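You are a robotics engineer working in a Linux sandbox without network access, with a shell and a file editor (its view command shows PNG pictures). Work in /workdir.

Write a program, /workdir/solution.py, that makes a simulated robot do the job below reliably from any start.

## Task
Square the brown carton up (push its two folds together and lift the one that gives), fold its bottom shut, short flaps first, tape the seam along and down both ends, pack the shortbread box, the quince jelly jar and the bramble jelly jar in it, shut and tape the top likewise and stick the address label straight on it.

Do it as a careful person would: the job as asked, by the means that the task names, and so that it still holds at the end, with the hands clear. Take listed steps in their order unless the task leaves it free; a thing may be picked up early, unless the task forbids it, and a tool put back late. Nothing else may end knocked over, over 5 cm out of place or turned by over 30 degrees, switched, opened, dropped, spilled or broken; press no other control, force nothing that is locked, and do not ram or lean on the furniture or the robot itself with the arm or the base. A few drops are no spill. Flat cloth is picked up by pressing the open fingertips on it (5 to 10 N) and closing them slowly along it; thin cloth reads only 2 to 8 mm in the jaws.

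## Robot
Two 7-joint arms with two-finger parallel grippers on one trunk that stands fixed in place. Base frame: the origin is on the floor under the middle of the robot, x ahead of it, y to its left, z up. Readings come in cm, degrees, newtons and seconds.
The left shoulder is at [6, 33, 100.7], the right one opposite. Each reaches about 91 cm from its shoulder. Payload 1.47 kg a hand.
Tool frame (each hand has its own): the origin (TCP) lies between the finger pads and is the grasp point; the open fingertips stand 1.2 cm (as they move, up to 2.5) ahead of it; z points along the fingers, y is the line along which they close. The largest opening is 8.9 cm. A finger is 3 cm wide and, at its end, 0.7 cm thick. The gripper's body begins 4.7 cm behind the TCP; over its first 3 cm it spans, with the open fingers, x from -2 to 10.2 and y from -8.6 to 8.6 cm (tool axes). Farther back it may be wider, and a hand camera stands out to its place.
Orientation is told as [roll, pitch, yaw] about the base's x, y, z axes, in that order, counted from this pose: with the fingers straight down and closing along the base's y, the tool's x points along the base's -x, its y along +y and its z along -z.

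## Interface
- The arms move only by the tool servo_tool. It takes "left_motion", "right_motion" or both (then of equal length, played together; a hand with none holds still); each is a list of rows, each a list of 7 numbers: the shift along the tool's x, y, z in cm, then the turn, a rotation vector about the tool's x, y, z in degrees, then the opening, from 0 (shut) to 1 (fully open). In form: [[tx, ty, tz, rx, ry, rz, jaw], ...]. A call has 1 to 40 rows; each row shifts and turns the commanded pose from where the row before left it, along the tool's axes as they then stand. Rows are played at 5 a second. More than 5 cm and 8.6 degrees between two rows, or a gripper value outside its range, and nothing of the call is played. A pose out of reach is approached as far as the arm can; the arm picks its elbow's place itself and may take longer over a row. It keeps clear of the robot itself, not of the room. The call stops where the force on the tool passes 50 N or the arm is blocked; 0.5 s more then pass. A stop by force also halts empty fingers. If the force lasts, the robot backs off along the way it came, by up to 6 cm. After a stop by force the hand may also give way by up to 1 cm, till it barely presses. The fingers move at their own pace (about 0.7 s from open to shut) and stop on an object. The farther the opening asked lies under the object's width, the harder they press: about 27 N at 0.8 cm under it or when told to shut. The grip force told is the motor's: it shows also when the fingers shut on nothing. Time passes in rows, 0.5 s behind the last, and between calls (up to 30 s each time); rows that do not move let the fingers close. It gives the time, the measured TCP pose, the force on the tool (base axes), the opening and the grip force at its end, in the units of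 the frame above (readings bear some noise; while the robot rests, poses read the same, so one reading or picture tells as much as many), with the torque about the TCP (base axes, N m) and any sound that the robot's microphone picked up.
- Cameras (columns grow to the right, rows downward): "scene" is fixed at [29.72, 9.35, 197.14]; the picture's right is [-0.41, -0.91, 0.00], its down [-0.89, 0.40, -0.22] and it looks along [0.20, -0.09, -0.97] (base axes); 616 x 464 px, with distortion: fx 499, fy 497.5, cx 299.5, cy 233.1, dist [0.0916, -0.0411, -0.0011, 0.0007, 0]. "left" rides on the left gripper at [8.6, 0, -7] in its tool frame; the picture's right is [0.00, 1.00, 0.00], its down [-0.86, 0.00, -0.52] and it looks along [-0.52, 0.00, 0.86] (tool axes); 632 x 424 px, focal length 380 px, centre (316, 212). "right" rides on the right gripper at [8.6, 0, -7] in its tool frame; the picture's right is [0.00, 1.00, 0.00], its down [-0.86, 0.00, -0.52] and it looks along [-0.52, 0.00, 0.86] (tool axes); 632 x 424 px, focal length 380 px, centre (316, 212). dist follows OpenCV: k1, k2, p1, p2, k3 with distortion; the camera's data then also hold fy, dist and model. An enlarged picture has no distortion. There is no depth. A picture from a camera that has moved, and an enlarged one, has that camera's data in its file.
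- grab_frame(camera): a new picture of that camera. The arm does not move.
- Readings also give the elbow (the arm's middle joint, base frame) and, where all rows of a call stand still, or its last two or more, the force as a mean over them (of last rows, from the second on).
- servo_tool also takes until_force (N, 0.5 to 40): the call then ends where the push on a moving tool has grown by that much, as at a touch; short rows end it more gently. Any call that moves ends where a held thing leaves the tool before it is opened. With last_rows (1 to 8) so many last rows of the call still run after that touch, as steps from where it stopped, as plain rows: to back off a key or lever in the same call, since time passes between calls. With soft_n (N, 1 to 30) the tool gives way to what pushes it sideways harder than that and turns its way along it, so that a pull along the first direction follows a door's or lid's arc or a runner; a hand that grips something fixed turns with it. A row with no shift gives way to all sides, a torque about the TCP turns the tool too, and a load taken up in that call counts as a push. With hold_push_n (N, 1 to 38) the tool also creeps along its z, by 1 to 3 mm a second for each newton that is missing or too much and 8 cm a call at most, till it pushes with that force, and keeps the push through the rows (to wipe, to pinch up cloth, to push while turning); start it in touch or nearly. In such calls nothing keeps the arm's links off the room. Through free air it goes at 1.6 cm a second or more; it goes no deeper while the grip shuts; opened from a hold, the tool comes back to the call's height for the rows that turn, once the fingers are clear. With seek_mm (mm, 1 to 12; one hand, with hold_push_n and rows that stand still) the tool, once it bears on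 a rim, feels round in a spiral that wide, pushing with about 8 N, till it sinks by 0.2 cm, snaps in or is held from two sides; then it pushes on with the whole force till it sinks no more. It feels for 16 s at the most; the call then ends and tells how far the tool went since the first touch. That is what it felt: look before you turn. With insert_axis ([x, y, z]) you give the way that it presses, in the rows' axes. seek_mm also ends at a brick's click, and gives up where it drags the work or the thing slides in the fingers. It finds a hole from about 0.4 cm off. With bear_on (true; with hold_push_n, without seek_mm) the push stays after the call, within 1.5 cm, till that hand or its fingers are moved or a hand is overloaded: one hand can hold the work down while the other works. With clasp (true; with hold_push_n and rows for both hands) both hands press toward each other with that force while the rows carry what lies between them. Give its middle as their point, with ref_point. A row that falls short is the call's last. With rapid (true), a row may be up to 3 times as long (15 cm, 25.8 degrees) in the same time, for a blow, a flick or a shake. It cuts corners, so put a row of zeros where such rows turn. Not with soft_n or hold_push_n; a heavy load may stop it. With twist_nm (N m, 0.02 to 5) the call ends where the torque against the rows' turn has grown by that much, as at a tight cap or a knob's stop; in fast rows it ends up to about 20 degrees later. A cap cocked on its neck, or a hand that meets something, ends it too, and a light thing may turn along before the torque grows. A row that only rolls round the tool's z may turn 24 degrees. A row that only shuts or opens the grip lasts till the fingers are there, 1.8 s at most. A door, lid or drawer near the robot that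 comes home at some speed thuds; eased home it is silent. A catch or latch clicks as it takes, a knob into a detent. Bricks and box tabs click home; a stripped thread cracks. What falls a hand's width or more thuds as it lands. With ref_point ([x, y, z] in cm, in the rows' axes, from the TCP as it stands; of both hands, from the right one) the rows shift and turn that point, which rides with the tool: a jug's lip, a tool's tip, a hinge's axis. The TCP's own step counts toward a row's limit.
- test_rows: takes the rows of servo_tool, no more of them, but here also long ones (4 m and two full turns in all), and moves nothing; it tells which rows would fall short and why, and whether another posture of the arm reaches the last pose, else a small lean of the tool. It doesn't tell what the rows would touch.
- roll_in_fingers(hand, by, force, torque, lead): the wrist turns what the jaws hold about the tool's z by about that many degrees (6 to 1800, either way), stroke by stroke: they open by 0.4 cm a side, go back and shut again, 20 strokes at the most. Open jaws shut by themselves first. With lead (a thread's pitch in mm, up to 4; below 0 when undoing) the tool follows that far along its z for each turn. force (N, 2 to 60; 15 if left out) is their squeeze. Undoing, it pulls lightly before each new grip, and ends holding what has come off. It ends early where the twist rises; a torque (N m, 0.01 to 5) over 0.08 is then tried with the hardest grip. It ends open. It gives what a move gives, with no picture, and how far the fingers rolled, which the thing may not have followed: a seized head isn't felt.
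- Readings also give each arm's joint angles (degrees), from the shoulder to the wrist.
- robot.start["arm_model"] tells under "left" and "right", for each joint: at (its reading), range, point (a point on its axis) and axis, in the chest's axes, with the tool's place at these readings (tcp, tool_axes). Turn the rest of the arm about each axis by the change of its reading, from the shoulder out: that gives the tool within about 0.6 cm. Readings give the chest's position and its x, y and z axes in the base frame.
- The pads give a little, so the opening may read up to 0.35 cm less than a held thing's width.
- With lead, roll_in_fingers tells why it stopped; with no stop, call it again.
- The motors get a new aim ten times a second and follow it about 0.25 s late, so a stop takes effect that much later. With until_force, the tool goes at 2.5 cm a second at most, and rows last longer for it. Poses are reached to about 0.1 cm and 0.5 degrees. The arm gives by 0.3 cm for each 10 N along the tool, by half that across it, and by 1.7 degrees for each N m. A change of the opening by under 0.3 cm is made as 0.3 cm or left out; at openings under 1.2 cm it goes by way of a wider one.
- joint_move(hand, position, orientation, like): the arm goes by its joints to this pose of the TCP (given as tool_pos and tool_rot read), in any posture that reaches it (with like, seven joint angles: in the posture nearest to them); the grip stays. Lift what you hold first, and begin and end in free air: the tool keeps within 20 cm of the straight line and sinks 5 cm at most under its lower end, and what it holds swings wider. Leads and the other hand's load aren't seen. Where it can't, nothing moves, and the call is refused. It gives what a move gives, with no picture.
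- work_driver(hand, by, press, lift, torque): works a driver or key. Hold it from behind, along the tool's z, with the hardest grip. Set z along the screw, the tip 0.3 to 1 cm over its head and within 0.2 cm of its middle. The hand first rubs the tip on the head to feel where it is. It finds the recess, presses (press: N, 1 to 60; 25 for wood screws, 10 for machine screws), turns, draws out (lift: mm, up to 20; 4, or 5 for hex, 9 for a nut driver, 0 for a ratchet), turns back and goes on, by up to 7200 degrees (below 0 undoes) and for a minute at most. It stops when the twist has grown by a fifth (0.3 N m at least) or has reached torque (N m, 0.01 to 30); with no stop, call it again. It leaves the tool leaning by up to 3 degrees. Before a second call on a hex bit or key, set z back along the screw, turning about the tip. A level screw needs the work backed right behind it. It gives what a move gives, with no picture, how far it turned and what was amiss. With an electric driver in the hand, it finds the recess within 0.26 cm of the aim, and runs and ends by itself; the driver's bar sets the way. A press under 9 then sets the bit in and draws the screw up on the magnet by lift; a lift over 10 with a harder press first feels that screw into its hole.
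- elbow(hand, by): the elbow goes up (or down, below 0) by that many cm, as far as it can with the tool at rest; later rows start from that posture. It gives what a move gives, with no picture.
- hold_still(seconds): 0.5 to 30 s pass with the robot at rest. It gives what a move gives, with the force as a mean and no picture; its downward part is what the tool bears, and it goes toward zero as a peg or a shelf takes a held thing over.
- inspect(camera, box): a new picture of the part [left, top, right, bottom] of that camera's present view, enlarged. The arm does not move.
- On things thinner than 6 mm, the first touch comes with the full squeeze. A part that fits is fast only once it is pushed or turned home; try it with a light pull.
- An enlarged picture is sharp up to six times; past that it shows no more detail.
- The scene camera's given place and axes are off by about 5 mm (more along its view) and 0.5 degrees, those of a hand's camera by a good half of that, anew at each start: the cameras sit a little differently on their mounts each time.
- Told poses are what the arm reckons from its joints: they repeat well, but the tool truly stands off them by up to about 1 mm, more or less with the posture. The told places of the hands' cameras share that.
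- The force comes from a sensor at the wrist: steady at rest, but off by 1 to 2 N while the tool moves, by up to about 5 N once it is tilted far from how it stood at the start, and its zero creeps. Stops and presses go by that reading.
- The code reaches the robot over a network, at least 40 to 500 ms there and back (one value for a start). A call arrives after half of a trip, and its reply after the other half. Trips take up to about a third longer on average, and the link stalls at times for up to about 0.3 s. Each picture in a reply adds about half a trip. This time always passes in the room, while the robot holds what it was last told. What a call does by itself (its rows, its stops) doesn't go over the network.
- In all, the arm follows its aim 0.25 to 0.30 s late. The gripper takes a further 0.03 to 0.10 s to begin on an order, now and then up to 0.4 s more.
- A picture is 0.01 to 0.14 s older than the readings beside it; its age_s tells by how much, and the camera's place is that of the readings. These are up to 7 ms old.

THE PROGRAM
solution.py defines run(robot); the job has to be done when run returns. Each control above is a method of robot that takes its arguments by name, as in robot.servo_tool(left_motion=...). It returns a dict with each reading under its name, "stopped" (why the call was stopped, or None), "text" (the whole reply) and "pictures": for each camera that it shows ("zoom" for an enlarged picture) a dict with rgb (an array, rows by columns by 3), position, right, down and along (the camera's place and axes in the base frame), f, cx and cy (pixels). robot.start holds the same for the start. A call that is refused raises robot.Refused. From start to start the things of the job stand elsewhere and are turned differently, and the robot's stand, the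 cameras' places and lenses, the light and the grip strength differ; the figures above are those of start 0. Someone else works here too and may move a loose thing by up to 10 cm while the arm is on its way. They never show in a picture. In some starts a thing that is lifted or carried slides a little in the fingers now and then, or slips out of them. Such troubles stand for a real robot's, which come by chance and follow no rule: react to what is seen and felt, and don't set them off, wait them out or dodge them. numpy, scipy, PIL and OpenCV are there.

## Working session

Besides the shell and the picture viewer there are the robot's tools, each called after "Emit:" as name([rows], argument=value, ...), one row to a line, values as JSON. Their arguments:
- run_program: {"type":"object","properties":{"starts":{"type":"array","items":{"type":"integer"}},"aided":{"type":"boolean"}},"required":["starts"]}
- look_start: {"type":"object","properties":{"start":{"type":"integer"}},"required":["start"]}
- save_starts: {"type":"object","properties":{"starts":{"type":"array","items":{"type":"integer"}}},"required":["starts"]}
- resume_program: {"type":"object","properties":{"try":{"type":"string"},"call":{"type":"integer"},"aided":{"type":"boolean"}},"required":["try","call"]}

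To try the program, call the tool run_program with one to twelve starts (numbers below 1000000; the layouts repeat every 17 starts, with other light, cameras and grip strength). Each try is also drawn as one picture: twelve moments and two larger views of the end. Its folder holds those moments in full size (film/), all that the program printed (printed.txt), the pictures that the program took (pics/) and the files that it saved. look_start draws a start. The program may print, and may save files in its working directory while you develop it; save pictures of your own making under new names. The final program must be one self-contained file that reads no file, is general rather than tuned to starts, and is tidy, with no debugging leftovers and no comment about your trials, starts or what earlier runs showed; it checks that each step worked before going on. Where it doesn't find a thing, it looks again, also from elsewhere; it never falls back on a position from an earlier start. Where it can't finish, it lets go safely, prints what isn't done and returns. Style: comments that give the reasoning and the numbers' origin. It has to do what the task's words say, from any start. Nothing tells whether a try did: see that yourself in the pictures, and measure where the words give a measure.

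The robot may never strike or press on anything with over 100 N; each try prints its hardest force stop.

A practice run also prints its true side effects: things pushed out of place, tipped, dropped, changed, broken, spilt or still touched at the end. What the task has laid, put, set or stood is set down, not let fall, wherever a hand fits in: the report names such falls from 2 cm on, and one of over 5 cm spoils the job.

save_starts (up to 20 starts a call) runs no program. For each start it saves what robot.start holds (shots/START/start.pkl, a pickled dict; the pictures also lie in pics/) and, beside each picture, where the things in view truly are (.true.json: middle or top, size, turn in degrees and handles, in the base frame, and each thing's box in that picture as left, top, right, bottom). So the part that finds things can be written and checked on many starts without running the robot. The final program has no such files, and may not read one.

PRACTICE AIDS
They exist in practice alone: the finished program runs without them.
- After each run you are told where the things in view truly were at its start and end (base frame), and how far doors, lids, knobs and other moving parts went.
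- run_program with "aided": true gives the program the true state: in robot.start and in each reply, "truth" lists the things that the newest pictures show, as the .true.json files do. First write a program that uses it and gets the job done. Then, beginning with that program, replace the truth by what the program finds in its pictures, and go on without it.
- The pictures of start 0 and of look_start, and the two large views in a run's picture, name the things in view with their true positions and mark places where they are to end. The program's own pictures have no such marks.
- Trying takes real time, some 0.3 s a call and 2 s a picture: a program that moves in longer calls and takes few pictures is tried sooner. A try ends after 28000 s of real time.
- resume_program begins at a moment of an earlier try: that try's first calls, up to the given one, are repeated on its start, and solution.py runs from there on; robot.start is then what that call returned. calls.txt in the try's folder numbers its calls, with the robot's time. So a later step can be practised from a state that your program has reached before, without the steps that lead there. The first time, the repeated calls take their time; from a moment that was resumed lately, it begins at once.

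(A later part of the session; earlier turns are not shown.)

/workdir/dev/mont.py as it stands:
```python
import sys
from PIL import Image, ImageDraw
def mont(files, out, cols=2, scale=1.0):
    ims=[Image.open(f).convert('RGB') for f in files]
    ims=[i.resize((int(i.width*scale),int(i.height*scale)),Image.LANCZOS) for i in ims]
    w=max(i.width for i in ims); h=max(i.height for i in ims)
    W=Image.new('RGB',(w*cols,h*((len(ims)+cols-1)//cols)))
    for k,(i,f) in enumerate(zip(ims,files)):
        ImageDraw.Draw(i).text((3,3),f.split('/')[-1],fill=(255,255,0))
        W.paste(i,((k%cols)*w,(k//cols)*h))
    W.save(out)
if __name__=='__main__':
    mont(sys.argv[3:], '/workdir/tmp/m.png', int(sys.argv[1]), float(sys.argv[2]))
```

View /workdir/tmp/m.png

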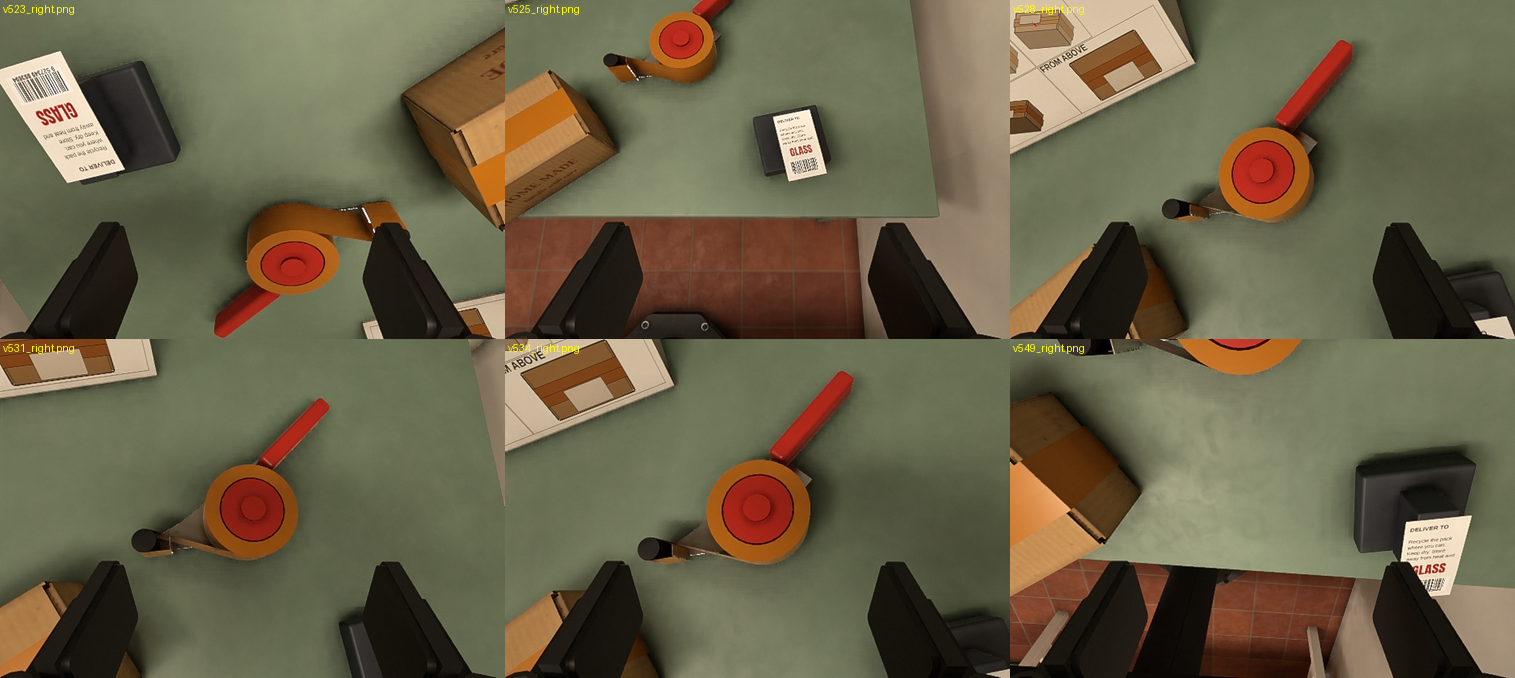

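```bash
cd /workdir; src/lg 116:215 560 612 | grep -v "FIT card" | cut -c1-150 | head -90; python dev/mont.py 3 0.7 $(ls runs/116_start215/v5[2-8]*right.png | head -9)
```

```text
560 [1291] overviews:781 R 46.8,-30.0,113.0 F 1,-1,-4 w5.4
561 PIC v561_right overviews:781
562 [1293] overviews:781 R 55.0,-31.0,106.0 F -0,-0,-4 w5.4
   FIT gun lv2.9 [0.0, 0.0, 3.0] -> [62.14, -23.88] 97.1 [0.3, 0.4, 2.9] m0.28
   FIT gun lv5.3 [-90.0, 22.0, 5.0] -> [55.65, -40.23] 177.5 [-90.3, 25.1, 5.3] m0.30
   FIT gun lv5.3 [-90.0, 0.0, 5.0] -> [39.95, -33.03] 94.1 [-84.5, -6.1, 5.4] m0.38
   FIT gun lv5.9 [90.0, 7.0, 6.0] -> [56.57, -39.58] 194.2 [93.8, 12.9, 5.9] m0.26
   FIT gun lv6.1 [90.0, -20.0, 6.0] -> [50.57, -24.56] 83.5 [90.0, -23.4, 6.0] m0.23
563 REFUSED joint_move ['search_gun:1516', 'find_gun:1497'] it found no way there; nothing moved
564 [1298] search_gun:1516 R 55.0,-31.0,111.9 F 0,-1,-5 w5.4
565 REFUSED joint_move ['search_gun:1516', 'find_gun:1497'] it found no way there; nothing moved
566 [1299] search_gun:1516 R 55.0,-31.0,112.0 F 0,-0,-4 w5.4
567 REFUSED joint_move ['search_gun:1516', 'find_gun:1497'] it found no way there; nothing moved
!!  Setback the right arm finds no way: it found no way there; nothing moved ['find_gun:1497', 'search_gun:1516', 'look:761', 'travel:625']
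568 [1302] stand_aside:770 L 48.1,50.9,111.0 F -0,0,0 w8.9
569 [1310] lay:1549 R 66.2,-18.9,84.7 F -1,0,-5 w5.4
570 [1313] lay:1550 R 67.7,-18.8,82.8 F -0,0,-2 w5.4 stopped in row 9 (right hand): the force on the tool changed by as much as was asked; the command
571 [1314] lay:1552 R 67.7,-18.9,82.7 F 0,-1,-0 w7.1
572 [1316] lay:1553 R 68.1,-19.5,83.9 F -0,-1,-0 w7.1 right hand out of reach, approached as far as the arm can: row 2 (row 2: the arm is stretched; s
573 [1317] lay:1553 R 68.1,-19.6,84.1 F -0,-1,-1 w7.1 right hand out of reach, approached as far as the arm can: row 1 (row 1: the arm is stretched; s
574 [1318] lay:1553 R 68.1,-19.7,84.1 F -0,-0,-1 w7.1 right hand out of reach, approached as far as the arm can: row 1 (row 1: the arm is stretched; s
575 [1321] withdraw:881 R 62.1,-21.5,102.0 F -0,-0,-0 w7.1
576 [1322] withdraw:886 L 55.1,30.8,106.0 F 0,0,0 w8.9
577 [1326] withdraw:886 R 55.0,-31.0,106.0 F -0,-1,-0 w7.1
578 [1330] find_gun:1492 R 59.0,-26.5,97.1 F 0,-0,0 w7.1
579 [1332] find_gun:1492 R 59.0,-26.5,97.1 F 0,-1,0 w8.9
580 PIC v580_right find_gun:1493
   FIT red lv5.0 [] -> [57.21, -28.99] 9.0 [] m0.93
581 [1340] find_gun:1492 R 56.0,-29.1,97.1 F -0,-0,-0 w8.9
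582 PIC v582_right find_gun:1493
   FIT red lv5.0 [] -> [57.18, -28.96] 8.6 [] m1.00
583 [1346] gun_is_home:1804 R 55.0,-31.0,106.1 F -0,-0,-0 w8.9
584 [1350] find_gun:1492 R 56.0,-29.1,97.2 F -0,-0,-0 w8.9
585 PIC v585_right find_gun:1493
   FIT red lv5.0 [] -> [57.18, -28.99] 8.8 [] m1.00
586 [1352] pick_gun:1605 R 60.0,-28.6,84.1 F -0,-0,0 w5.4
587 [1356] pick_gun:1606 R 59.9,-28.5,77.1 F -0,-1,-0 w5.4
588 [1358] pick_gun:1607 R 59.9,-28.5,77.1 F 0,0,-0 w2.2
589 PIC v589_right see_handle:1632
   HANDLE [1.87, -2.35, 8.7] None
590 [1366] pick_gun:1613 R 69.9,-20.5,98.3 F 1,-0,-3 w2.2
591 PIC v591_right see_handle:1632
   HANDLE [-1.21, -2.1, 8.7] None
592 [1376] return_gun:1654 R 65.7,-25.9,78.3 F 1,0,-1 w2.2
593 [1378] return_gun:1655 R 65.7,-26.2,77.3 F -1,-0,-0 w2.2 stopped in row 6 (right hand): the force on the tool changed by as much as was asked; the
594 [1379] return_gun:1657 R 65.6,-26.1,77.3 F -0,-0,-0 w5.3
595 [1381] return_gun:1658 R 65.7,-26.1,99.3 F -0,-0,-1 w5.3
596 [1385] return_gun:1659 R 55.0,-31.0,106.0 F 0,-0,-0 w5.3
597 [1390] find_gun:1492 R 61.6,-26.6,97.2 F -0,-0,-0 w5.3
598 [1391] find_gun:1492 R 61.6,-26.6,97.1 F -0,-0,0 w8.9
599 PIC v599_right find_gun:1493
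   FIT red lv5.0 [] -> [63.16, -26.45] 5.0 [] m1.00
600 [1396] gun_is_home:1804 R 55.0,-31.0,106.0 F -0,-0,-0 w8.9
601 [1399] see_carton:801 L 44.5,14.1,109.7 F 0,1,1 w8.9
602 PIC v602_left see_carton:801
603 [1402] see_carton:801 L 55.0,31.0,106.0 F -0,0,-0 w8.9
604 [1405] see_carton:801 R 44.4,-12.1,109.7 F 1,-0,0 w8.9
605 PIC v605_right see_carton:801
606 [1408] see_carton:801 R 55.0,-31.0,106.1 F -0,-0,-0 w8.9
607 [1414] carry:1375 L 60.1,18.7,90.6 F -1,2,1 w3.5 R 71.8,-12.2,90.3 F 0,-0,0 w3.6
608 [1419] carry:1376 L 60.5,17.3,80.5 F -1,2,1 w3.5 R 71.3,-10.9,80.6 F -1,-2,5 w3.6
609 [1420] squeeze:1326 L 61.2,15.8,80.5 F -6,8,3 w3.6 R 70.8,-9.4,80.6 F 4,-6,4 w3.6
610 [1424] carry:1379 L 61.2,18.1,80.6 F -3,10,2 w3.6 R 60.8,-9.0,80.4 F -1,-9,5 w3.6
611 [1425] carry:1381 L 61.2,19.0,80.5 F -1,2,0 w3.5 R 60.6,-9.9,80.4 F 1,0,0 w3.6
612 [1427] carry:1382 L 61.2,22.1,98.6 F -1,2,0 w3.5 R 60.7,-12.9,98.3 F 1,0,-1 w3.6
```

View /workdir/tmp/m.png

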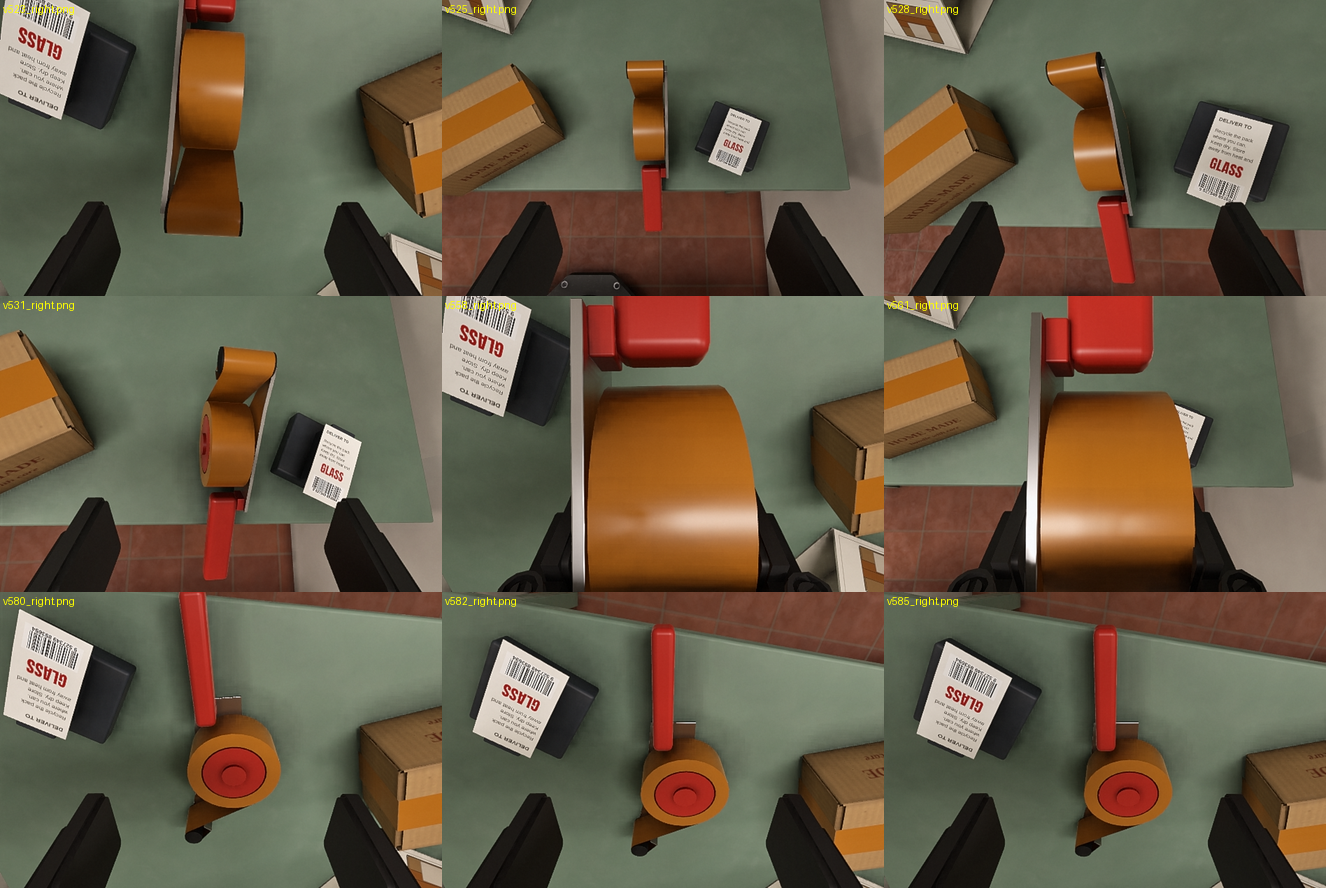

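```bash
cd /workdir; wc -l src/p*.py; cat src/p3_job.py
```

```text
    85 src/p0_head.py
   326 src/p1_see.py
   228 src/p2_move.py
  1361 src/p3_job.py
  2000 total

# ---------------------------------------------------------------- the job

TABLE_HEIGHT = 74.0  # a standard bench; the first touch makes it exact
WORK_X = 61.5  # the carton is well on the table here, and both arms reach all its sides
CROSSWISE = -90  # the carton's yaw when its length runs from left to right
GOOD_MATCH = 0.72  # an outline's agreement with 8 wrong pixels to 100 right ones

# How far the carton is kept to the left of the gun's handle, from which the tape roll stands out by 8.
FLAT_GAP = 32.5  # the flat carton reaches 22.5 to the right of its origin
CLASP_GAP = 31.0  # half the carton's length, and 12 for the right hand at its end
TAPING_GAP = 27.5  # just room for the gun to be turned round

# Pitch and toe of a hand that carries the carton, best first; a flatter, straighter hand reaches
# farther. The left one begins steep, to keep off the goods.
LOW_LEANS = (50, 35), (55, 28), (62, 22)
CLASP_LEANS = {"left": ((15, 40), *LOW_LEANS), "right": LOW_LEANS}

# width is where the fingers grip, radius covers the footprint, lean is how far the hand leans
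# on it, and slot is its place in the carton: along, across, and the hand's yaw to the carton.
Good = namedtuple("Good", "name shape width height radius lean slot")
GOODS = (Good("shortbread box", SHORTBREAD, 5.0, 4.5, 6.0, 0, (3.3, 0.0, 180)),
         Good("quince jelly jar", QUINCE, 4.5, 6.0, 2.6, 8, (-3.3, 2.95, 180)),
         Good("bramble jelly jar", BRAMBLE, 4.5, 6.0, 2.6, 8, (-3.3, -2.95, 0)))
UPRIGHT_REACH = 69.5  # from the shoulder, with the fingers straight down and the elbow still bent

# The gun is held from above near the front of its handle, as close to its centre of weight as
# the fingers get. The lower edge of its nose and the roller's axle are given in the tool's frame.
GUN_LENGTH, HANDLE_WIDTH = 24.5, 1.9  # the length from the middle of the handle to the nose
NOSE, TAIL, ROLLER, ROLLER_RADIUS = vec(-21.7, 0, 3.1), 8.7, vec(-20.5, -3.17, 0.2), 1.2
PINCHED = 3.2  # from the label's middle to the fingertips
TAPE_DOWN = 4.2  # how far the tape goes down the ends: nearly half the wall


def carton_axes(yaw):
    """Along the carton, to the robot's right, and across it, away from the robot."""
    return heading(yaw), heading(yaw + 90)


def flap_stances(foot):
    """The upright carton from open to shut. A flap springs back by nearly half of its fold."""
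    return [standing(foot, *flaps) for flaps in ((0, 0, 0), (50, 0, 0), (86, 50, 0), (86, 50, 50))]


def clasp(middle, yaw, gap, pitch, toe):
    """Both hands with their fingertips gap outside the short walls, pitched up and toed in toward middle.

    Two spread fingertips a side hold the carton against turning between them.
    """
    along, across = carton_axes(yaw)
    forward, poses = across * sind(pitch) - UP * cosd(pitch), {}
    for hand, out in zip(HANDS, (-along, along)):
        axes = frame(forward * cosd(toe) - out * sind(toe), out)
        poses[hand] = tips_at(middle + out * (END + gap) + axes[:, 0] * HALF_FINGER, axes, 0.4)
    return poses


def on_nose(nose, yaw, pitch):
    """The right hand's pose with the gun's nose there, pointing along yaw and down by pitch."""
    axes = frame(-UP * cosd(pitch) - heading(yaw) * sind(pitch), UP * sind(pitch) - heading(yaw) * cosd(pitch))
    return Pose(nose - axes @ NOSE, axes, 0.6)


def gun_way(gun, home):
    """The right hand's poses from the lying gun till it hangs nose down, and its joints at the first.

    The gun is nose heavy and may swivel in the fingers, so its nose stays close over the table
    until it is upright. It is turned half round, which unwinds the last joint: steeply, to keep
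    the handle off the carton, and a little to the left of its home, to keep the roll off the label.
    """
    nose = gun.at + heading(gun.yaw) * GUN_LENGTH
    end = vec(58, home.at[1] + 4.5, gun.at[2] + 3.5)
    outward = bearing(end - SHOULDER["right"])
    spin = wrap(bearing(gun.at - SHOULDER["right"]) - gun.yaw - 179) - 1
    way = [on_nose(nose, gun.yaw, 0)]
    # The handle is raised first, with just enough of the turn to take the last joint off its end.
    way += [within_reach("right", on_nose(nose + UP * 0.4, gun.yaw + spin * pitch / 600, pitch))
            for pitch in (2, 12, 24, 35)]
    nose = (way[-1].at + way[-1].axes @ NOSE) * vec(1, 1, 0) + UP * end[2]
    spin += wrap(outward + 180 - gun.yaw - spin)
    stations = [(nose + (end - nose) * s, gun.yaw + spin * s, 36 + 21 * sind(gun.yaw + spin * s) ** 2)
                for s in np.linspace(0.12, 1, 9)]
    stations += [(end + vec(x, 0, z), outward + 180, pitch) for x, z, pitch in ((5, 0, 63), (11, 0, 90), (11, 7, 90))]
    way += [within_reach("right", on_nose(*station)) for station in stations]
    return way, (outward, 20, 0, 80, 0, 80, np.clip(spin, -165, 165))


def pinch(middle, yaw, tilt, jaw=0):
    """The right hand, tilted down, with its fingertips at the near end of a label that lies there."""
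    along = heading(yaw)
    return tips_at(middle - along * PINCHED, frame(along * cosd(tilt) - UP * sind(tilt), np.cross(along, UP)), jaw)


def together(stations):
    return {hand: [poses[hand] for poses in stations] for hand in HANDS}


class Job:
    def __init__(self, robot):
        self.robot = robot
        self.arms = Arms(robot)
        self.table = TABLE_HEIGHT
        self.mounts = {hand: np.zeros(6) for hand in HANDS}
        self.views = []  # the newest pictures of the carton, while it has not been touched since
        self.carton = self.gun = self.gun_home = self.label = None
        self.handle = None  # how the gun's handle lay in the fingers when it was gripped
        self.goods = {}
        self.fallen = set()  # the jars that were last seen lying; their place is then that of the lid
        self.free = None  # the plan's cells where the table is bare
        self.put_back = None  # takes what a hand carries back to where it came from

    # ------------------------------------------------------------ looking

    def picture(self, hand):
        return View(self.robot.grab_frame(camera=hand)["pictures"][hand], self.mounts[hand])

    def look(self, **poses):
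        """A picture from each of these poses; the hands then go back to their starting posture."""
        views = []
        for hand, pose in poses.items():
            self.arms.ready("right" if hand == "left" else "left")
            self.arms.travel(hand, pose)
            views.append(self.picture(hand))
        self.arms.ready(hand)
        return views

    def stand_aside(self, hand):
        """Leaves the whole space over the carton to the other arm."""
        side = 1 if hand == "left" else -1
        y = side * max(side * self.carton.at[1] + 50, 30)
        self.arms.travel(hand, Pose(vec(48, y, self.table + 37), rpy(0, 10, 180)))

    def overview(self, y):
        """High over the table's front edge: the picture takes in a strip 80 cm wide."""
        return camera_at(vec(48, y, self.table + 50), vec(60, y, self.table))

    def overviews(self, name, hand, views=()):
        """The given pictures, and then new ones of that hand's half of the table, till a thing is found."""
        if views:
            yield views
        for y in (30, 55, 8, 42):
            yield self.look(**{hand: self.overview(y if hand == "left" else -y)})
        raise Failed(f"the {name} is not to be seen")

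    def search(self, shape, name, hand, views=(), **limits):
        """Finds a thing in the given pictures, or else in new ones."""
        for views in self.overviews(name, hand, views):
            found = find(views, shape, self.table, vec(WORK_X, views[0].eye[1]), **limits)
            if found.match > GOOD_MATCH:
                return found

    def carton_view(self, hand):
        """From the front and the side, so that the upright corners stand against the table."""
        x, y = min(self.carton.at[0], 66), self.carton.at[1]
        side = 1 if hand == "left" else -1
        return camera_at(vec(x - 17, y + 17 * side, self.table + 46), vec(x - 3, y + 2 * side, self.table + 6))

    def see_carton(self, *shapes):
        """Finds the carton in whichever of these stances fits best, and returns that one's number."""
        for again in (False, True):
            if again or not self.views:
                self.views = self.look(**{hand: self.carton_view(hand) for hand in HANDS})
            fits = [find(self.views, shape, self.table, self.carton.at, CROSSWISE, 30, 80) for shape in shapes]
            best = int(np.argmax([found.match for found in fits]))
            moved = flat_distance(fits[best].at, self.carton.at)
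            if fits[best].match > GOOD_MATCH / 2:
                self.carton = fits[best]
            if fits[best].match > GOOD_MATCH and (again or moved < 12):
                return best
        raise Failed("the carton does not stand as it should")

    def survey(self):
        """Finds all the things, and where the table is bare. The hand farther from its place goes first."""
        for hand in sorted(HANDS, key=lambda h: flat_distance(self.arms.aim[h].at, READY[h]), reverse=True):
            self.arms.ready(hand)
        views = self.look(left=self.overview(28), right=self.overview(-30))
        self.carton = self.search(FLAT, "flat carton", "left", views, yaw=CROSSWISE, yaw_range=80)
        for good in GOODS:
            self.search_good(good, views[:1])
        self.gun = self.search(GUN, "tape gun", "right", views[1:])
        self.label = self.search(LABEL, "label", "right", views[1:])
        views += self.look(left=self.overview(self.work_y(CLASP_GAP) + 42))  # where the goods can be put aside
        self.free = sum(view.plan(view.masks["table"], self.table) for view in views) > 0.5

    def feel_table(self):
        """Touches the table's top on the clear spot nearest to the middle of the work."""
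        room = cv2.distanceTransform(self.free.astype(np.uint8), cv2.DIST_L2, 5) * PLAN_STEP
        far = np.hypot(PLAN_X[:, None] - 58, PLAN_Y[None] - self.gun.at[1] - 6)
        i, j = np.unravel_index(np.argmin(far + 1000 * (room < 3)), far.shape)
        hand = "left" if PLAN_Y[j] > 0 else "right"
        down = tips_at(vec(PLAN_X[i], PLAN_Y[j], self.table), rpy(0, 0, 180), 0)
        self.arms.travel(hand, shifted(down, UP * 18))
        self.arms.go(hand, shifted(down, UP * 4))
        if not self.arms.go(hand, shifted(down, -UP * 2), step=0.3, touch=3):
            raise Setback("the table is not where it was seen")
        felt = self.arms.measured(hand).at[2] - down.at[2]
        self.arms.shift(hand, UP * 18)
        self.arms.ready(hand)
        self.table += felt

    # ------------------------------------------------------------ trying and checking

    def achieve(self, done, action, tries=3):
        """Repeats an action until a look shows that it has worked."""
        trouble = "it did not come out right"
        for _ in range(tries):
            if self.attempt(done):
                return
            try:
                action()
            except Setback as setback:
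                trouble = str(setback)
                self.withdraw()
            self.views = []
        if not self.attempt(done):
            raise Failed(trouble)

    def attempt(self, action, tries=4):
        """Repeats an action that checks itself."""
        for _ in range(tries):
            try:
                return action()
            except Setback as setback:
                trouble = str(setback)
                self.views = []
                self.withdraw()
        raise Failed(trouble)

    def withdraw(self):
        """Brings both hands clear and empty. What one of them still carries goes back to its place."""
        arms = self.arms
        for hand in sorted(HANDS, key=lambda h: h == arms.carrying):
            for let_go in (self.put_back, self.put_back, self.put_down):
                if hand == arms.carrying:
                    with contextlib.suppress(Setback):
                        let_go()
            with contextlib.suppress(Setback):  # the other hand may still come clear
                here = arms.measured(hand)
                if here.at[2] < self.table + 26:
                    back = shifted(here, UP * 1.5 - here.axes[:, 2] * 4)
                    high = shifted(back, UP * max(0, self.table + 28 - back.at[2]))
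                    arms.go(hand, within_reach(hand, back), within_reach(hand, high), step=2)
                if arms.carrying:
                    self.stand_aside(hand)
        for hand in HANDS:
            with contextlib.suppress(Setback):
                arms.ready(hand)

    def put_down(self):
        """The last resort: lowers what is carried over the table until it rests there, and lets go."""
        arms, hand = self.arms, self.arms.carrying
        arms.approach(**{hand: [shifted(arms.aim[hand], X * max(0, WORK_X - arms.aim[hand].at[0]))]})
        arms.shift(hand, UP * (self.table + 2.5 - arms.aim[hand].at[2]), step=0.5, touch=3)
        arms.carrying = None
        arms.grip(hand, 1)

    # ------------------------------------------------------------ making room

    def work_y(self, gap):
        """So far left of the gun's handle, but no farther right than the left arm reaches."""
        return max((self.gun_home or self.gun).at[1] + gap, -5)

    def in_the_way(self, x, y, radius):
        """Whether the flat carton, or the left hand at the carton's end, will pass over this spot.

        The hand and its camera stand out 28 cm from the carton's middle when it clasps, and its
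        knuckles would meet the standing flaps when it takes a good from within 18 cm.
        """
        middle = self.work_y(CLASP_GAP)
        zones = (5, middle + 28), (9, middle + 18), (12, self.work_y(FLAT_GAP) + 13)  # depth and left edge
        return np.any([(x - radius < WORK_X + depth) & (y - radius < edge) for depth, edge in zones], 0)

    def extra_lean(self, good, at):
        """Leaning the hand brings the wrist nearer to the shoulder, for things beyond upright reach."""
        beyond = flat_distance(at, SHOULDER["left"]) - UPRIGHT_REACH
        return max(0, math.degrees(math.asin(np.clip(beyond / WRIST, -1, 0.7))) - good.lean)

    def needs_parking(self, good):
        found = self.goods[good]
        ends = [0] if good.shape.period == 0 else [-3.5, 3.5]  # the box counts as two discs
        discs = [found.at + heading(found.yaw) * end for end in ends]
        return self.extra_lean(good, found.at) > 1 or any(self.in_the_way(x, y, 2.8) for x, y, _ in discs)

    def parking_spot(self, good, farthest=np.inf):
        """The nearest clear spot out of the way, and the height at which the good can get there."""
        x, y = np.meshgrid(PLAN_X, PLAN_Y, indexing="ij")
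        start = self.goods[good].at
        room = cv2.distanceTransform(self.free.astype(np.uint8), cv2.DIST_L2, 5) * PLAN_STEP
< truncated lines 295-1067 >
..."left", within_reach("left", shifted(pose, UP * 12)), shifted(pose, UP * 5))
            arms.go("left", shifted(pose, UP * 1.5), step=1)
            arms.go("left", shifted(pose, -UP * 0.3), step=0.7)
            arms.press("left", UP, force, left_zero)
            arms.shift("left", (arms.force("left") - left_zero) * vec(0.08, 0.08, 0))  # eases the sideways push
            arms.press("left", UP, force, left_zero)

        # The spread fingertips come down on both long flaps at once.
        axes = frame(-UP * cosd(40) - ahead * sind(40), ahead)
        first_hold = tips_at(top + ahead * 9 - axes[:, 0] * HALF_FINGER, axes, 0.5)
        arms.travel("left", shifted(first_hold, UP * 16))
        left_zero = arms.force("left")
        hold(first_hold, 15)
        arms.go("right", *gun_way(self.gun_home, self.gun_home)[0][-2:], step=3)
        swivel, roller = self.held_gun()

        # A steep lean keeps the wall's push from prying the jaws open; the roll must clear the table.
        lean = 60 if foot > SHUT_END else 52
        roll((-wall - 6, 0, 35), step=3, swing=6)
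        roll((-wall - 2.5, -TAPE_DOWN, lean), step=2)
        roll((-wall - 0.8, -TAPE_DOWN, lean))
        zero = arms.force("right")
        arms.heard.clear()
        bear((-1, 0), 6.5, 12)
        roll((place[0], -2.4, lean))
        bear((-1, 0), 6.5, 12)
        here = arms.measured("right")  # the touch tells where the roller truly is along the seam
        error = (here.at + here.axes @ swivel.T @ roller - top) @ ahead + wall
        roll((place[0], -0.8, lean))
        if "rip" not in arms.heard:
            raise Setback("the tape did not take")
        # The push tips the carton, whose near end rises by up to 0.7 cm.
        roll((error - 11.6, 0.1, lean), (error - 11.3, 1, lean - 5), (error - 10.5, 1.6, lean - 10), step=0.4)
        get_past(-ahead, 0, 0.6, 0)
        roll((error - 10, place[1] - 0.3, 0))
        for s in (-10, -4, 2):
            if s > -10:
                roll((s, place[1], -9), step=1)  # at this lean the push passes through the grip
            bear((0, 1), 9, 20)

        # The tape now holds the flaps. The left hand makes way, and comes back over the gun.
        here = arms.aim["left"]
        aside = Pose(vec(52, top[1] + 50, self.table + 38), rpy(0, 20, 180))
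        arms.go("left", shifted(here, UP * 4), shifted(here, UP * 8 + ahead * 4), aside)
        bear((0, 1), 9, 20)
        roll((9, place[1], -9), step=1)
        roll((9, place[1] + 0.25, -40), (9, place[1] + 0.1, -70))
        # Wide, where the walls bear the push, and steep, to leave the gun room for the cut.
        axes = frame(-UP * cosd(10) - ahead * sind(10), -ahead)
        second_hold = tips_at(top - ahead * 2 + axes[:, 0] * HALF_FINGER, axes, 1)
        above_hold = within_reach("left", shifted(second_hold, UP * 14))
        crossing = Pose(vec(58, top[1] + 20, self.table + 46), turn(np.cross(UP, ahead), 8) @ axes, 1)
        try:
            arms.go("left", crossing, above_hold)
            arms.raise_elbow("left")
            left_zero = arms.force("left")
            hold(second_hold, 18)
            bear((0, 1), 5.5, 8)
            roll((error + 10.2, place[1], -70))
            roll((error + 11.3, 1.1, -72), (error + 12.4, 0.5, -80), (error + 12.6, -1.6, -80), step=0.5)
            get_past(UP, 0.7, 0, 0)
            bear((1, 0), 6, 12)
            for z in (-2.6, 0.6 - TAPE_DOWN):  # the level gun sags by the rest
                roll((place[0], z, -80))
                bear((1, 0), 6, 12)
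            # Raising the handle brings the blade against the carton.
            end = place[0]
            for lean in (-55, -45, -40, -35):
                roll((end + 0.3, z, lean))
                if arms.heard[-1] == "snap":
                    break
            # The handle sinks to let the left hand by; farther out, the right wrist meets the left shoulder.
            roll((end + 1.5, z, -45), (end + 1.5, z, -62), step=1.5, swing=6)
        finally:  # the arms are crossed: come what may, the left hand leaves the way it came
            crossed = arms.aim["left"].at[1] < crossing.at[1] - 8
            arms.go("left", *([above_hold, crossing] if crossed else []), aside)
        roll((end + 2, z, -45), (end + 2, 5, -30), (end - 4, 10, -10), step=3, swing=6)

    def tape_holds(self, foot):
        """Whether tape covers the whole seam, on both flaps, and runs 3 cm down both ends."""
        along, across = carton_axes(self.carton.yaw)
        top = self.carton.at + UP * (foot + SHUT_END)
        ends = {"left": -along, "right": along}
        views = self.look(**{hand: camera_at(top + out * 25 - across * 12 + UP * 25, top + out * 4 - across * 2)
                             for hand, out in ends.items()})

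        def taped(view, places, offsets):
            """Tape is more orange than card by 0.7 to 1.1; glare may halve that."""
            orange = view.red - view.blue
            strip, card = (view.sample(orange, view.project(np.array([[p + across * x for x in xs] for p in places])))
                           for xs in (offsets, (-5.3, 5.3)))
            return strip - card.min(1, keepdims=True) > 0.35

        seam = [top + along * s for s in np.linspace(-9.5, 9.5, 20)]
        covered = np.any([taped(view, seam, (-0.8, 0.8)) for view in views], 0).mean()
        down = [taped(view, [top + out * END - UP * z for z in (1, 2, 3)], (-1, 0, 1)).any(1).all()
                for view, out in zip(views, ends.values())]
        return covered > 0.9 and all(down)

    def gun_is_home(self):
        """Whether it lies where it was taken up, well within the 5 cm and 30 degrees that are allowed."""
        if not self.gun_home:
            return True
        self.find_gun()
        self.arms.ready("right")
        return flat_distance(self.gun.at, self.gun_home.at) < 3 and abs(wrap(self.gun.yaw - self.gun_home.yaw)) < 12

    def tape(self, foot):
        """Tapes the upper end. Its seam is set square to the right arm, which then reaches both ends alike."""
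        stances = standing(foot, 86, 50, 50), standing(foot, 90, 90, 90, 3)

        def get_ready():
            self.make_room()  # in case the gun has been moved
            self.fold_shut(foot)  # or a flap has come up
            y = self.work_y(TAPING_GAP)
            place = vec(WORK_X + max(0, y - 7) * 0.4, y, self.table)  # keeps the right wrist off the left shoulder
            self.bring(stances, place, bearing(place - SHOULDER["right"]) - 90)
            self.pick_gun()

        def action():
            self.attempt(get_ready, tries=8)
            self.run_tape(foot)
            self.return_gun()

        def done():
            self.achieve(self.gun_is_home, lambda: (self.pick_gun(), self.return_gun()))
            self.bring(stances)
            return self.tape_holds(foot)
        self.achieve(done, action, tries=5)

    # ------------------------------------------------------------ the label

    def take_label(self):
        """Pinches the label's free end, on the near side of its stand, and lifts it off."""
        arms, at = self.arms, self.label.at
        views = self.look(right=camera_at(vec(min(at[0] - 8, 58), at[1], self.table + 34), at + UP * 4))
        self.label = self.search(LABEL, "label", "right", views)
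        outward = bearing(self.label.at - SHOULDER["right"])
        yaw = outward + wrap(self.label.yaw - outward, 180)
        middle = self.label.at + UP * (self.label.form[0] + 0.2)

        def at_stand(back, up, jaw=0.25):
            return pinch(middle - heading(yaw) * back + UP * up, yaw, 20, jaw)

        def put_back():
            arms.go("right", at_stand(0, 18), at_stand(0, 6), swing=6)
            arms.go("right", at_stand(0, 0.3), step=0.7, touch=5)
            self.let_go_label(at_stand(3, 0.4), at_stand(8, 6))
        arms.travel("right", at_stand(6, 15), (outward - 10, 30, 0, 110, 0, -20, 90))
        arms.go("right", at_stand(6, 3), at_stand(6, 3))
        arms.approach(right=[at_stand(2.5, 0.4), at_stand(0, 0)], step=1)
        arms.grip("right", 0)
        arms.carrying, self.put_back = "right", put_back
        arms.go("right", at_stand(0, 6), at_stand(0, 18), step=1.5)

    def let_go_label(self, *way_out):
        """The jaws open only a little, or the lower finger would lift the label off again."""
        self.arms.carrying = None
        self.arms.grip("right", 0.15)
        self.arms.go("right", *[pose._replace(jaw=0.15) for pose in way_out], step=0.7)

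    def label_place(self):
        """The middle of the near top flap, and the yaw along it toward the left."""
        return self.carton.at + UP * 2 * SHUT_END - carton_axes(self.carton.yaw)[1] * WIDTH / 4, self.carton.yaw + 180

    def label_view(self):
        """The left hand's pose for a look from over the label's place, out of the right hand's way."""
        middle, yaw = self.label_place()
        return camera_at(middle + heading(yaw) * 6 + UP * 31, middle + X * 2, -heading(yaw))

    def lay_label(self):
        """Lays the label on the near top flap, after a look at how it hangs in the fingers."""
        arms = self.arms
        middle, yaw = self.label_place()
        arms.go("right", pinch(vec(56, (middle[1] + self.label.at[1]) / 2, self.table + 26), 50, 25))
        arms.travel("left", self.label_view())
        for _ in range(3):
            hover, hover_yaw = middle + UP * 8, yaw
            arms.go("right", pinch(hover + UP * 3, yaw, 25), pinch(hover, yaw, 25), swing=6)
            view = self.picture("left")
            carton = find([view], SEALED, self.table, self.carton.at, self.carton.yaw, 14, 40)
            if carton.match < GOOD_MATCH:
                raise Setback("the carton is no longer where it was")
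            self.carton = carton
            middle, yaw = self.label_place()
            if flat_distance(middle, hover) < 2:
                break
        hanging = label_at(hover[2] - self.table - PINCHED * sind(35), 35, 0.5)  # it droops 10 more than the hand
        held = find([view], hanging, self.table, hover, hover_yaw, 6, 30)
        if held.match < 0.2:  # the upper finger hides a fifth of it, which halves the match
            raise Setback("the label is not in the fingers")
        skew = wrap(held.yaw - hover_yaw)
        middle = middle - heading(yaw + 90) * ((held.at - hover) @ heading(hover_yaw + 90) - PINCHED * sind(skew))

        def on_top(ahead, up, tilt):
            return pinch(middle + heading(yaw) * ahead + UP * up, yaw - skew, tilt)
        way_out = on_top(-3, 2.6, 35), on_top(-8, 5, 35), on_top(-12, 11, 35)
        self.put_back = lambda: self.let_go_label(*way_out)
        # The hanging end touches first and sticks; the hand then sinks on an arc round it.
        arms.go("right", on_top(1.3, 7, 25), on_top(1.3, 5.4, 25), step=1)
        arms.go("right", on_top(1.2, 4.4, 25), on_top(0.7, 3.1, 25), on_top(0.2, 1.6, 35), step=0.5)
        self.dab(middle, yaw, [(4, 0)])
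        self.let_go_label(*way_out)
        arms.go("right", on_top(-18, 16, 35))
        self.dab(middle, yaw, [(s, side) for s in (4.2, 2.1, 0, -2.1, -4.2) for side in (-1.2, 1.2)])
        arms.shift("left", UP * 14)

    def dab(self, middle, yaw, spots):
        """Presses the left fingertips on these spots of the label; a wipe would drag the carton along."""
        arms, along, across = self.arms, heading(yaw), heading(yaw - 90)
        for s, side in spots:
            down = tips_at(middle + along * s + across * side, frame(-UP * cosd(25) - along * sind(25), across), 0)
            if arms.aim["left"].at[2] > down.at[2] + 10:
                arms.go("left", shifted(down, along * 4 + UP * 14), shifted(down, UP * 6))
            arms.go("left", shifted(arms.aim["left"], UP * 2), shifted(down, UP * 1.5), step=1.5)
            zero = arms.force("left")
            arms.go("left", down, step=0.7)
            arms.press("left", UP, 8, zero)

    def label_sticks(self):
        """Whether the label is on the carton. Once there it cannot be taken off, so it has to be straight."""
        self.see_carton(SEALED)
        view, = self.look(left=self.label_view())
        middle, yaw = self.label_place()
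        found = find([view] + self.views, label_at(2 * SHUT_END), self.table, middle, yaw, 12)
        if found.match > GOOD_MATCH and abs(wrap(found.yaw - yaw, 180)) > 6:
            raise Failed("the label sticks askew")
        return found.match > GOOD_MATCH

    def stick_label(self):
        def action():
            self.bring([SEALED])
            self.take_label()
            self.lay_label()
        self.achieve(self.label_sticks, action)

    # ------------------------------------------------------------ all of it

    def prepare(self):
        self.attempt(self.survey)
        self.attempt(self.feel_table)
        self.make_room()

    def square_up(self):
        def lay_out():
            self.achieve(self.flat_is_placed, self.place_flat, tries=4)

        def first_look():
            lay_out()
            self.calibrate()

        def action():
            if self.carton.form[0] < 10:
                lay_out()
            self.square()

        def squared():
            self.see_carton(FLAT, lying(45, 20), SQUARED)
            return self.carton.form[0] > 72  # the clasp and the short flaps do the rest
        self.attempt(first_look)
        self.achieve(squared, action, tries=4)

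    def fold_bottom(self):
        self.turn_over(SQUARED, standing(OPEN_END), OPEN_END, SIDE)
        self.fold_shut(OPEN_END)

    def stand_upright(self):
        """The bottom was taped while it was uppermost; two quarter turns bring it down."""
        on_side = lying(90, 1, far_shut=True)
        self.turn_over(standing(OPEN_END, 90, 90, 90, 3), on_side, SIDE, OPEN_END)
        self.turn_over(on_side, standing(SHUT_END), SHUT_END, SIDE)

    def pack_all(self):
        self.stand_upright()
        for good in GOODS:
            self.achieve(lambda: self.is_packed(good), lambda: self.pack(good), tries=4)
            self.goods.pop(good, None)

    def steps(self):
        return [("finding the things", self.prepare),
                ("squaring the carton", self.square_up),
                ("folding the bottom", self.fold_bottom),
                ("taping the bottom", lambda: self.tape(OPEN_END)),
                ("packing", self.pack_all),
                ("folding the top", lambda: self.fold_shut(SHUT_END)),
                ("taping the top", lambda: self.tape(SHUT_END)),
                ("sticking the label on", self.stick_label)]


def run(robot):
    job = Job(robot)
    steps = job.steps()
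    for number, (_, step) in enumerate(steps):
        try:
            step()
        except (Failed, Setback, robot.Refused) as trouble:
            job.withdraw()
            print(f"Stopped, since {trouble}. Not done: {', '.join(name for name, _ in steps[number:])}.")
            return
    job.withdraw()
    print("The carton is packed, taped and labelled.")
```

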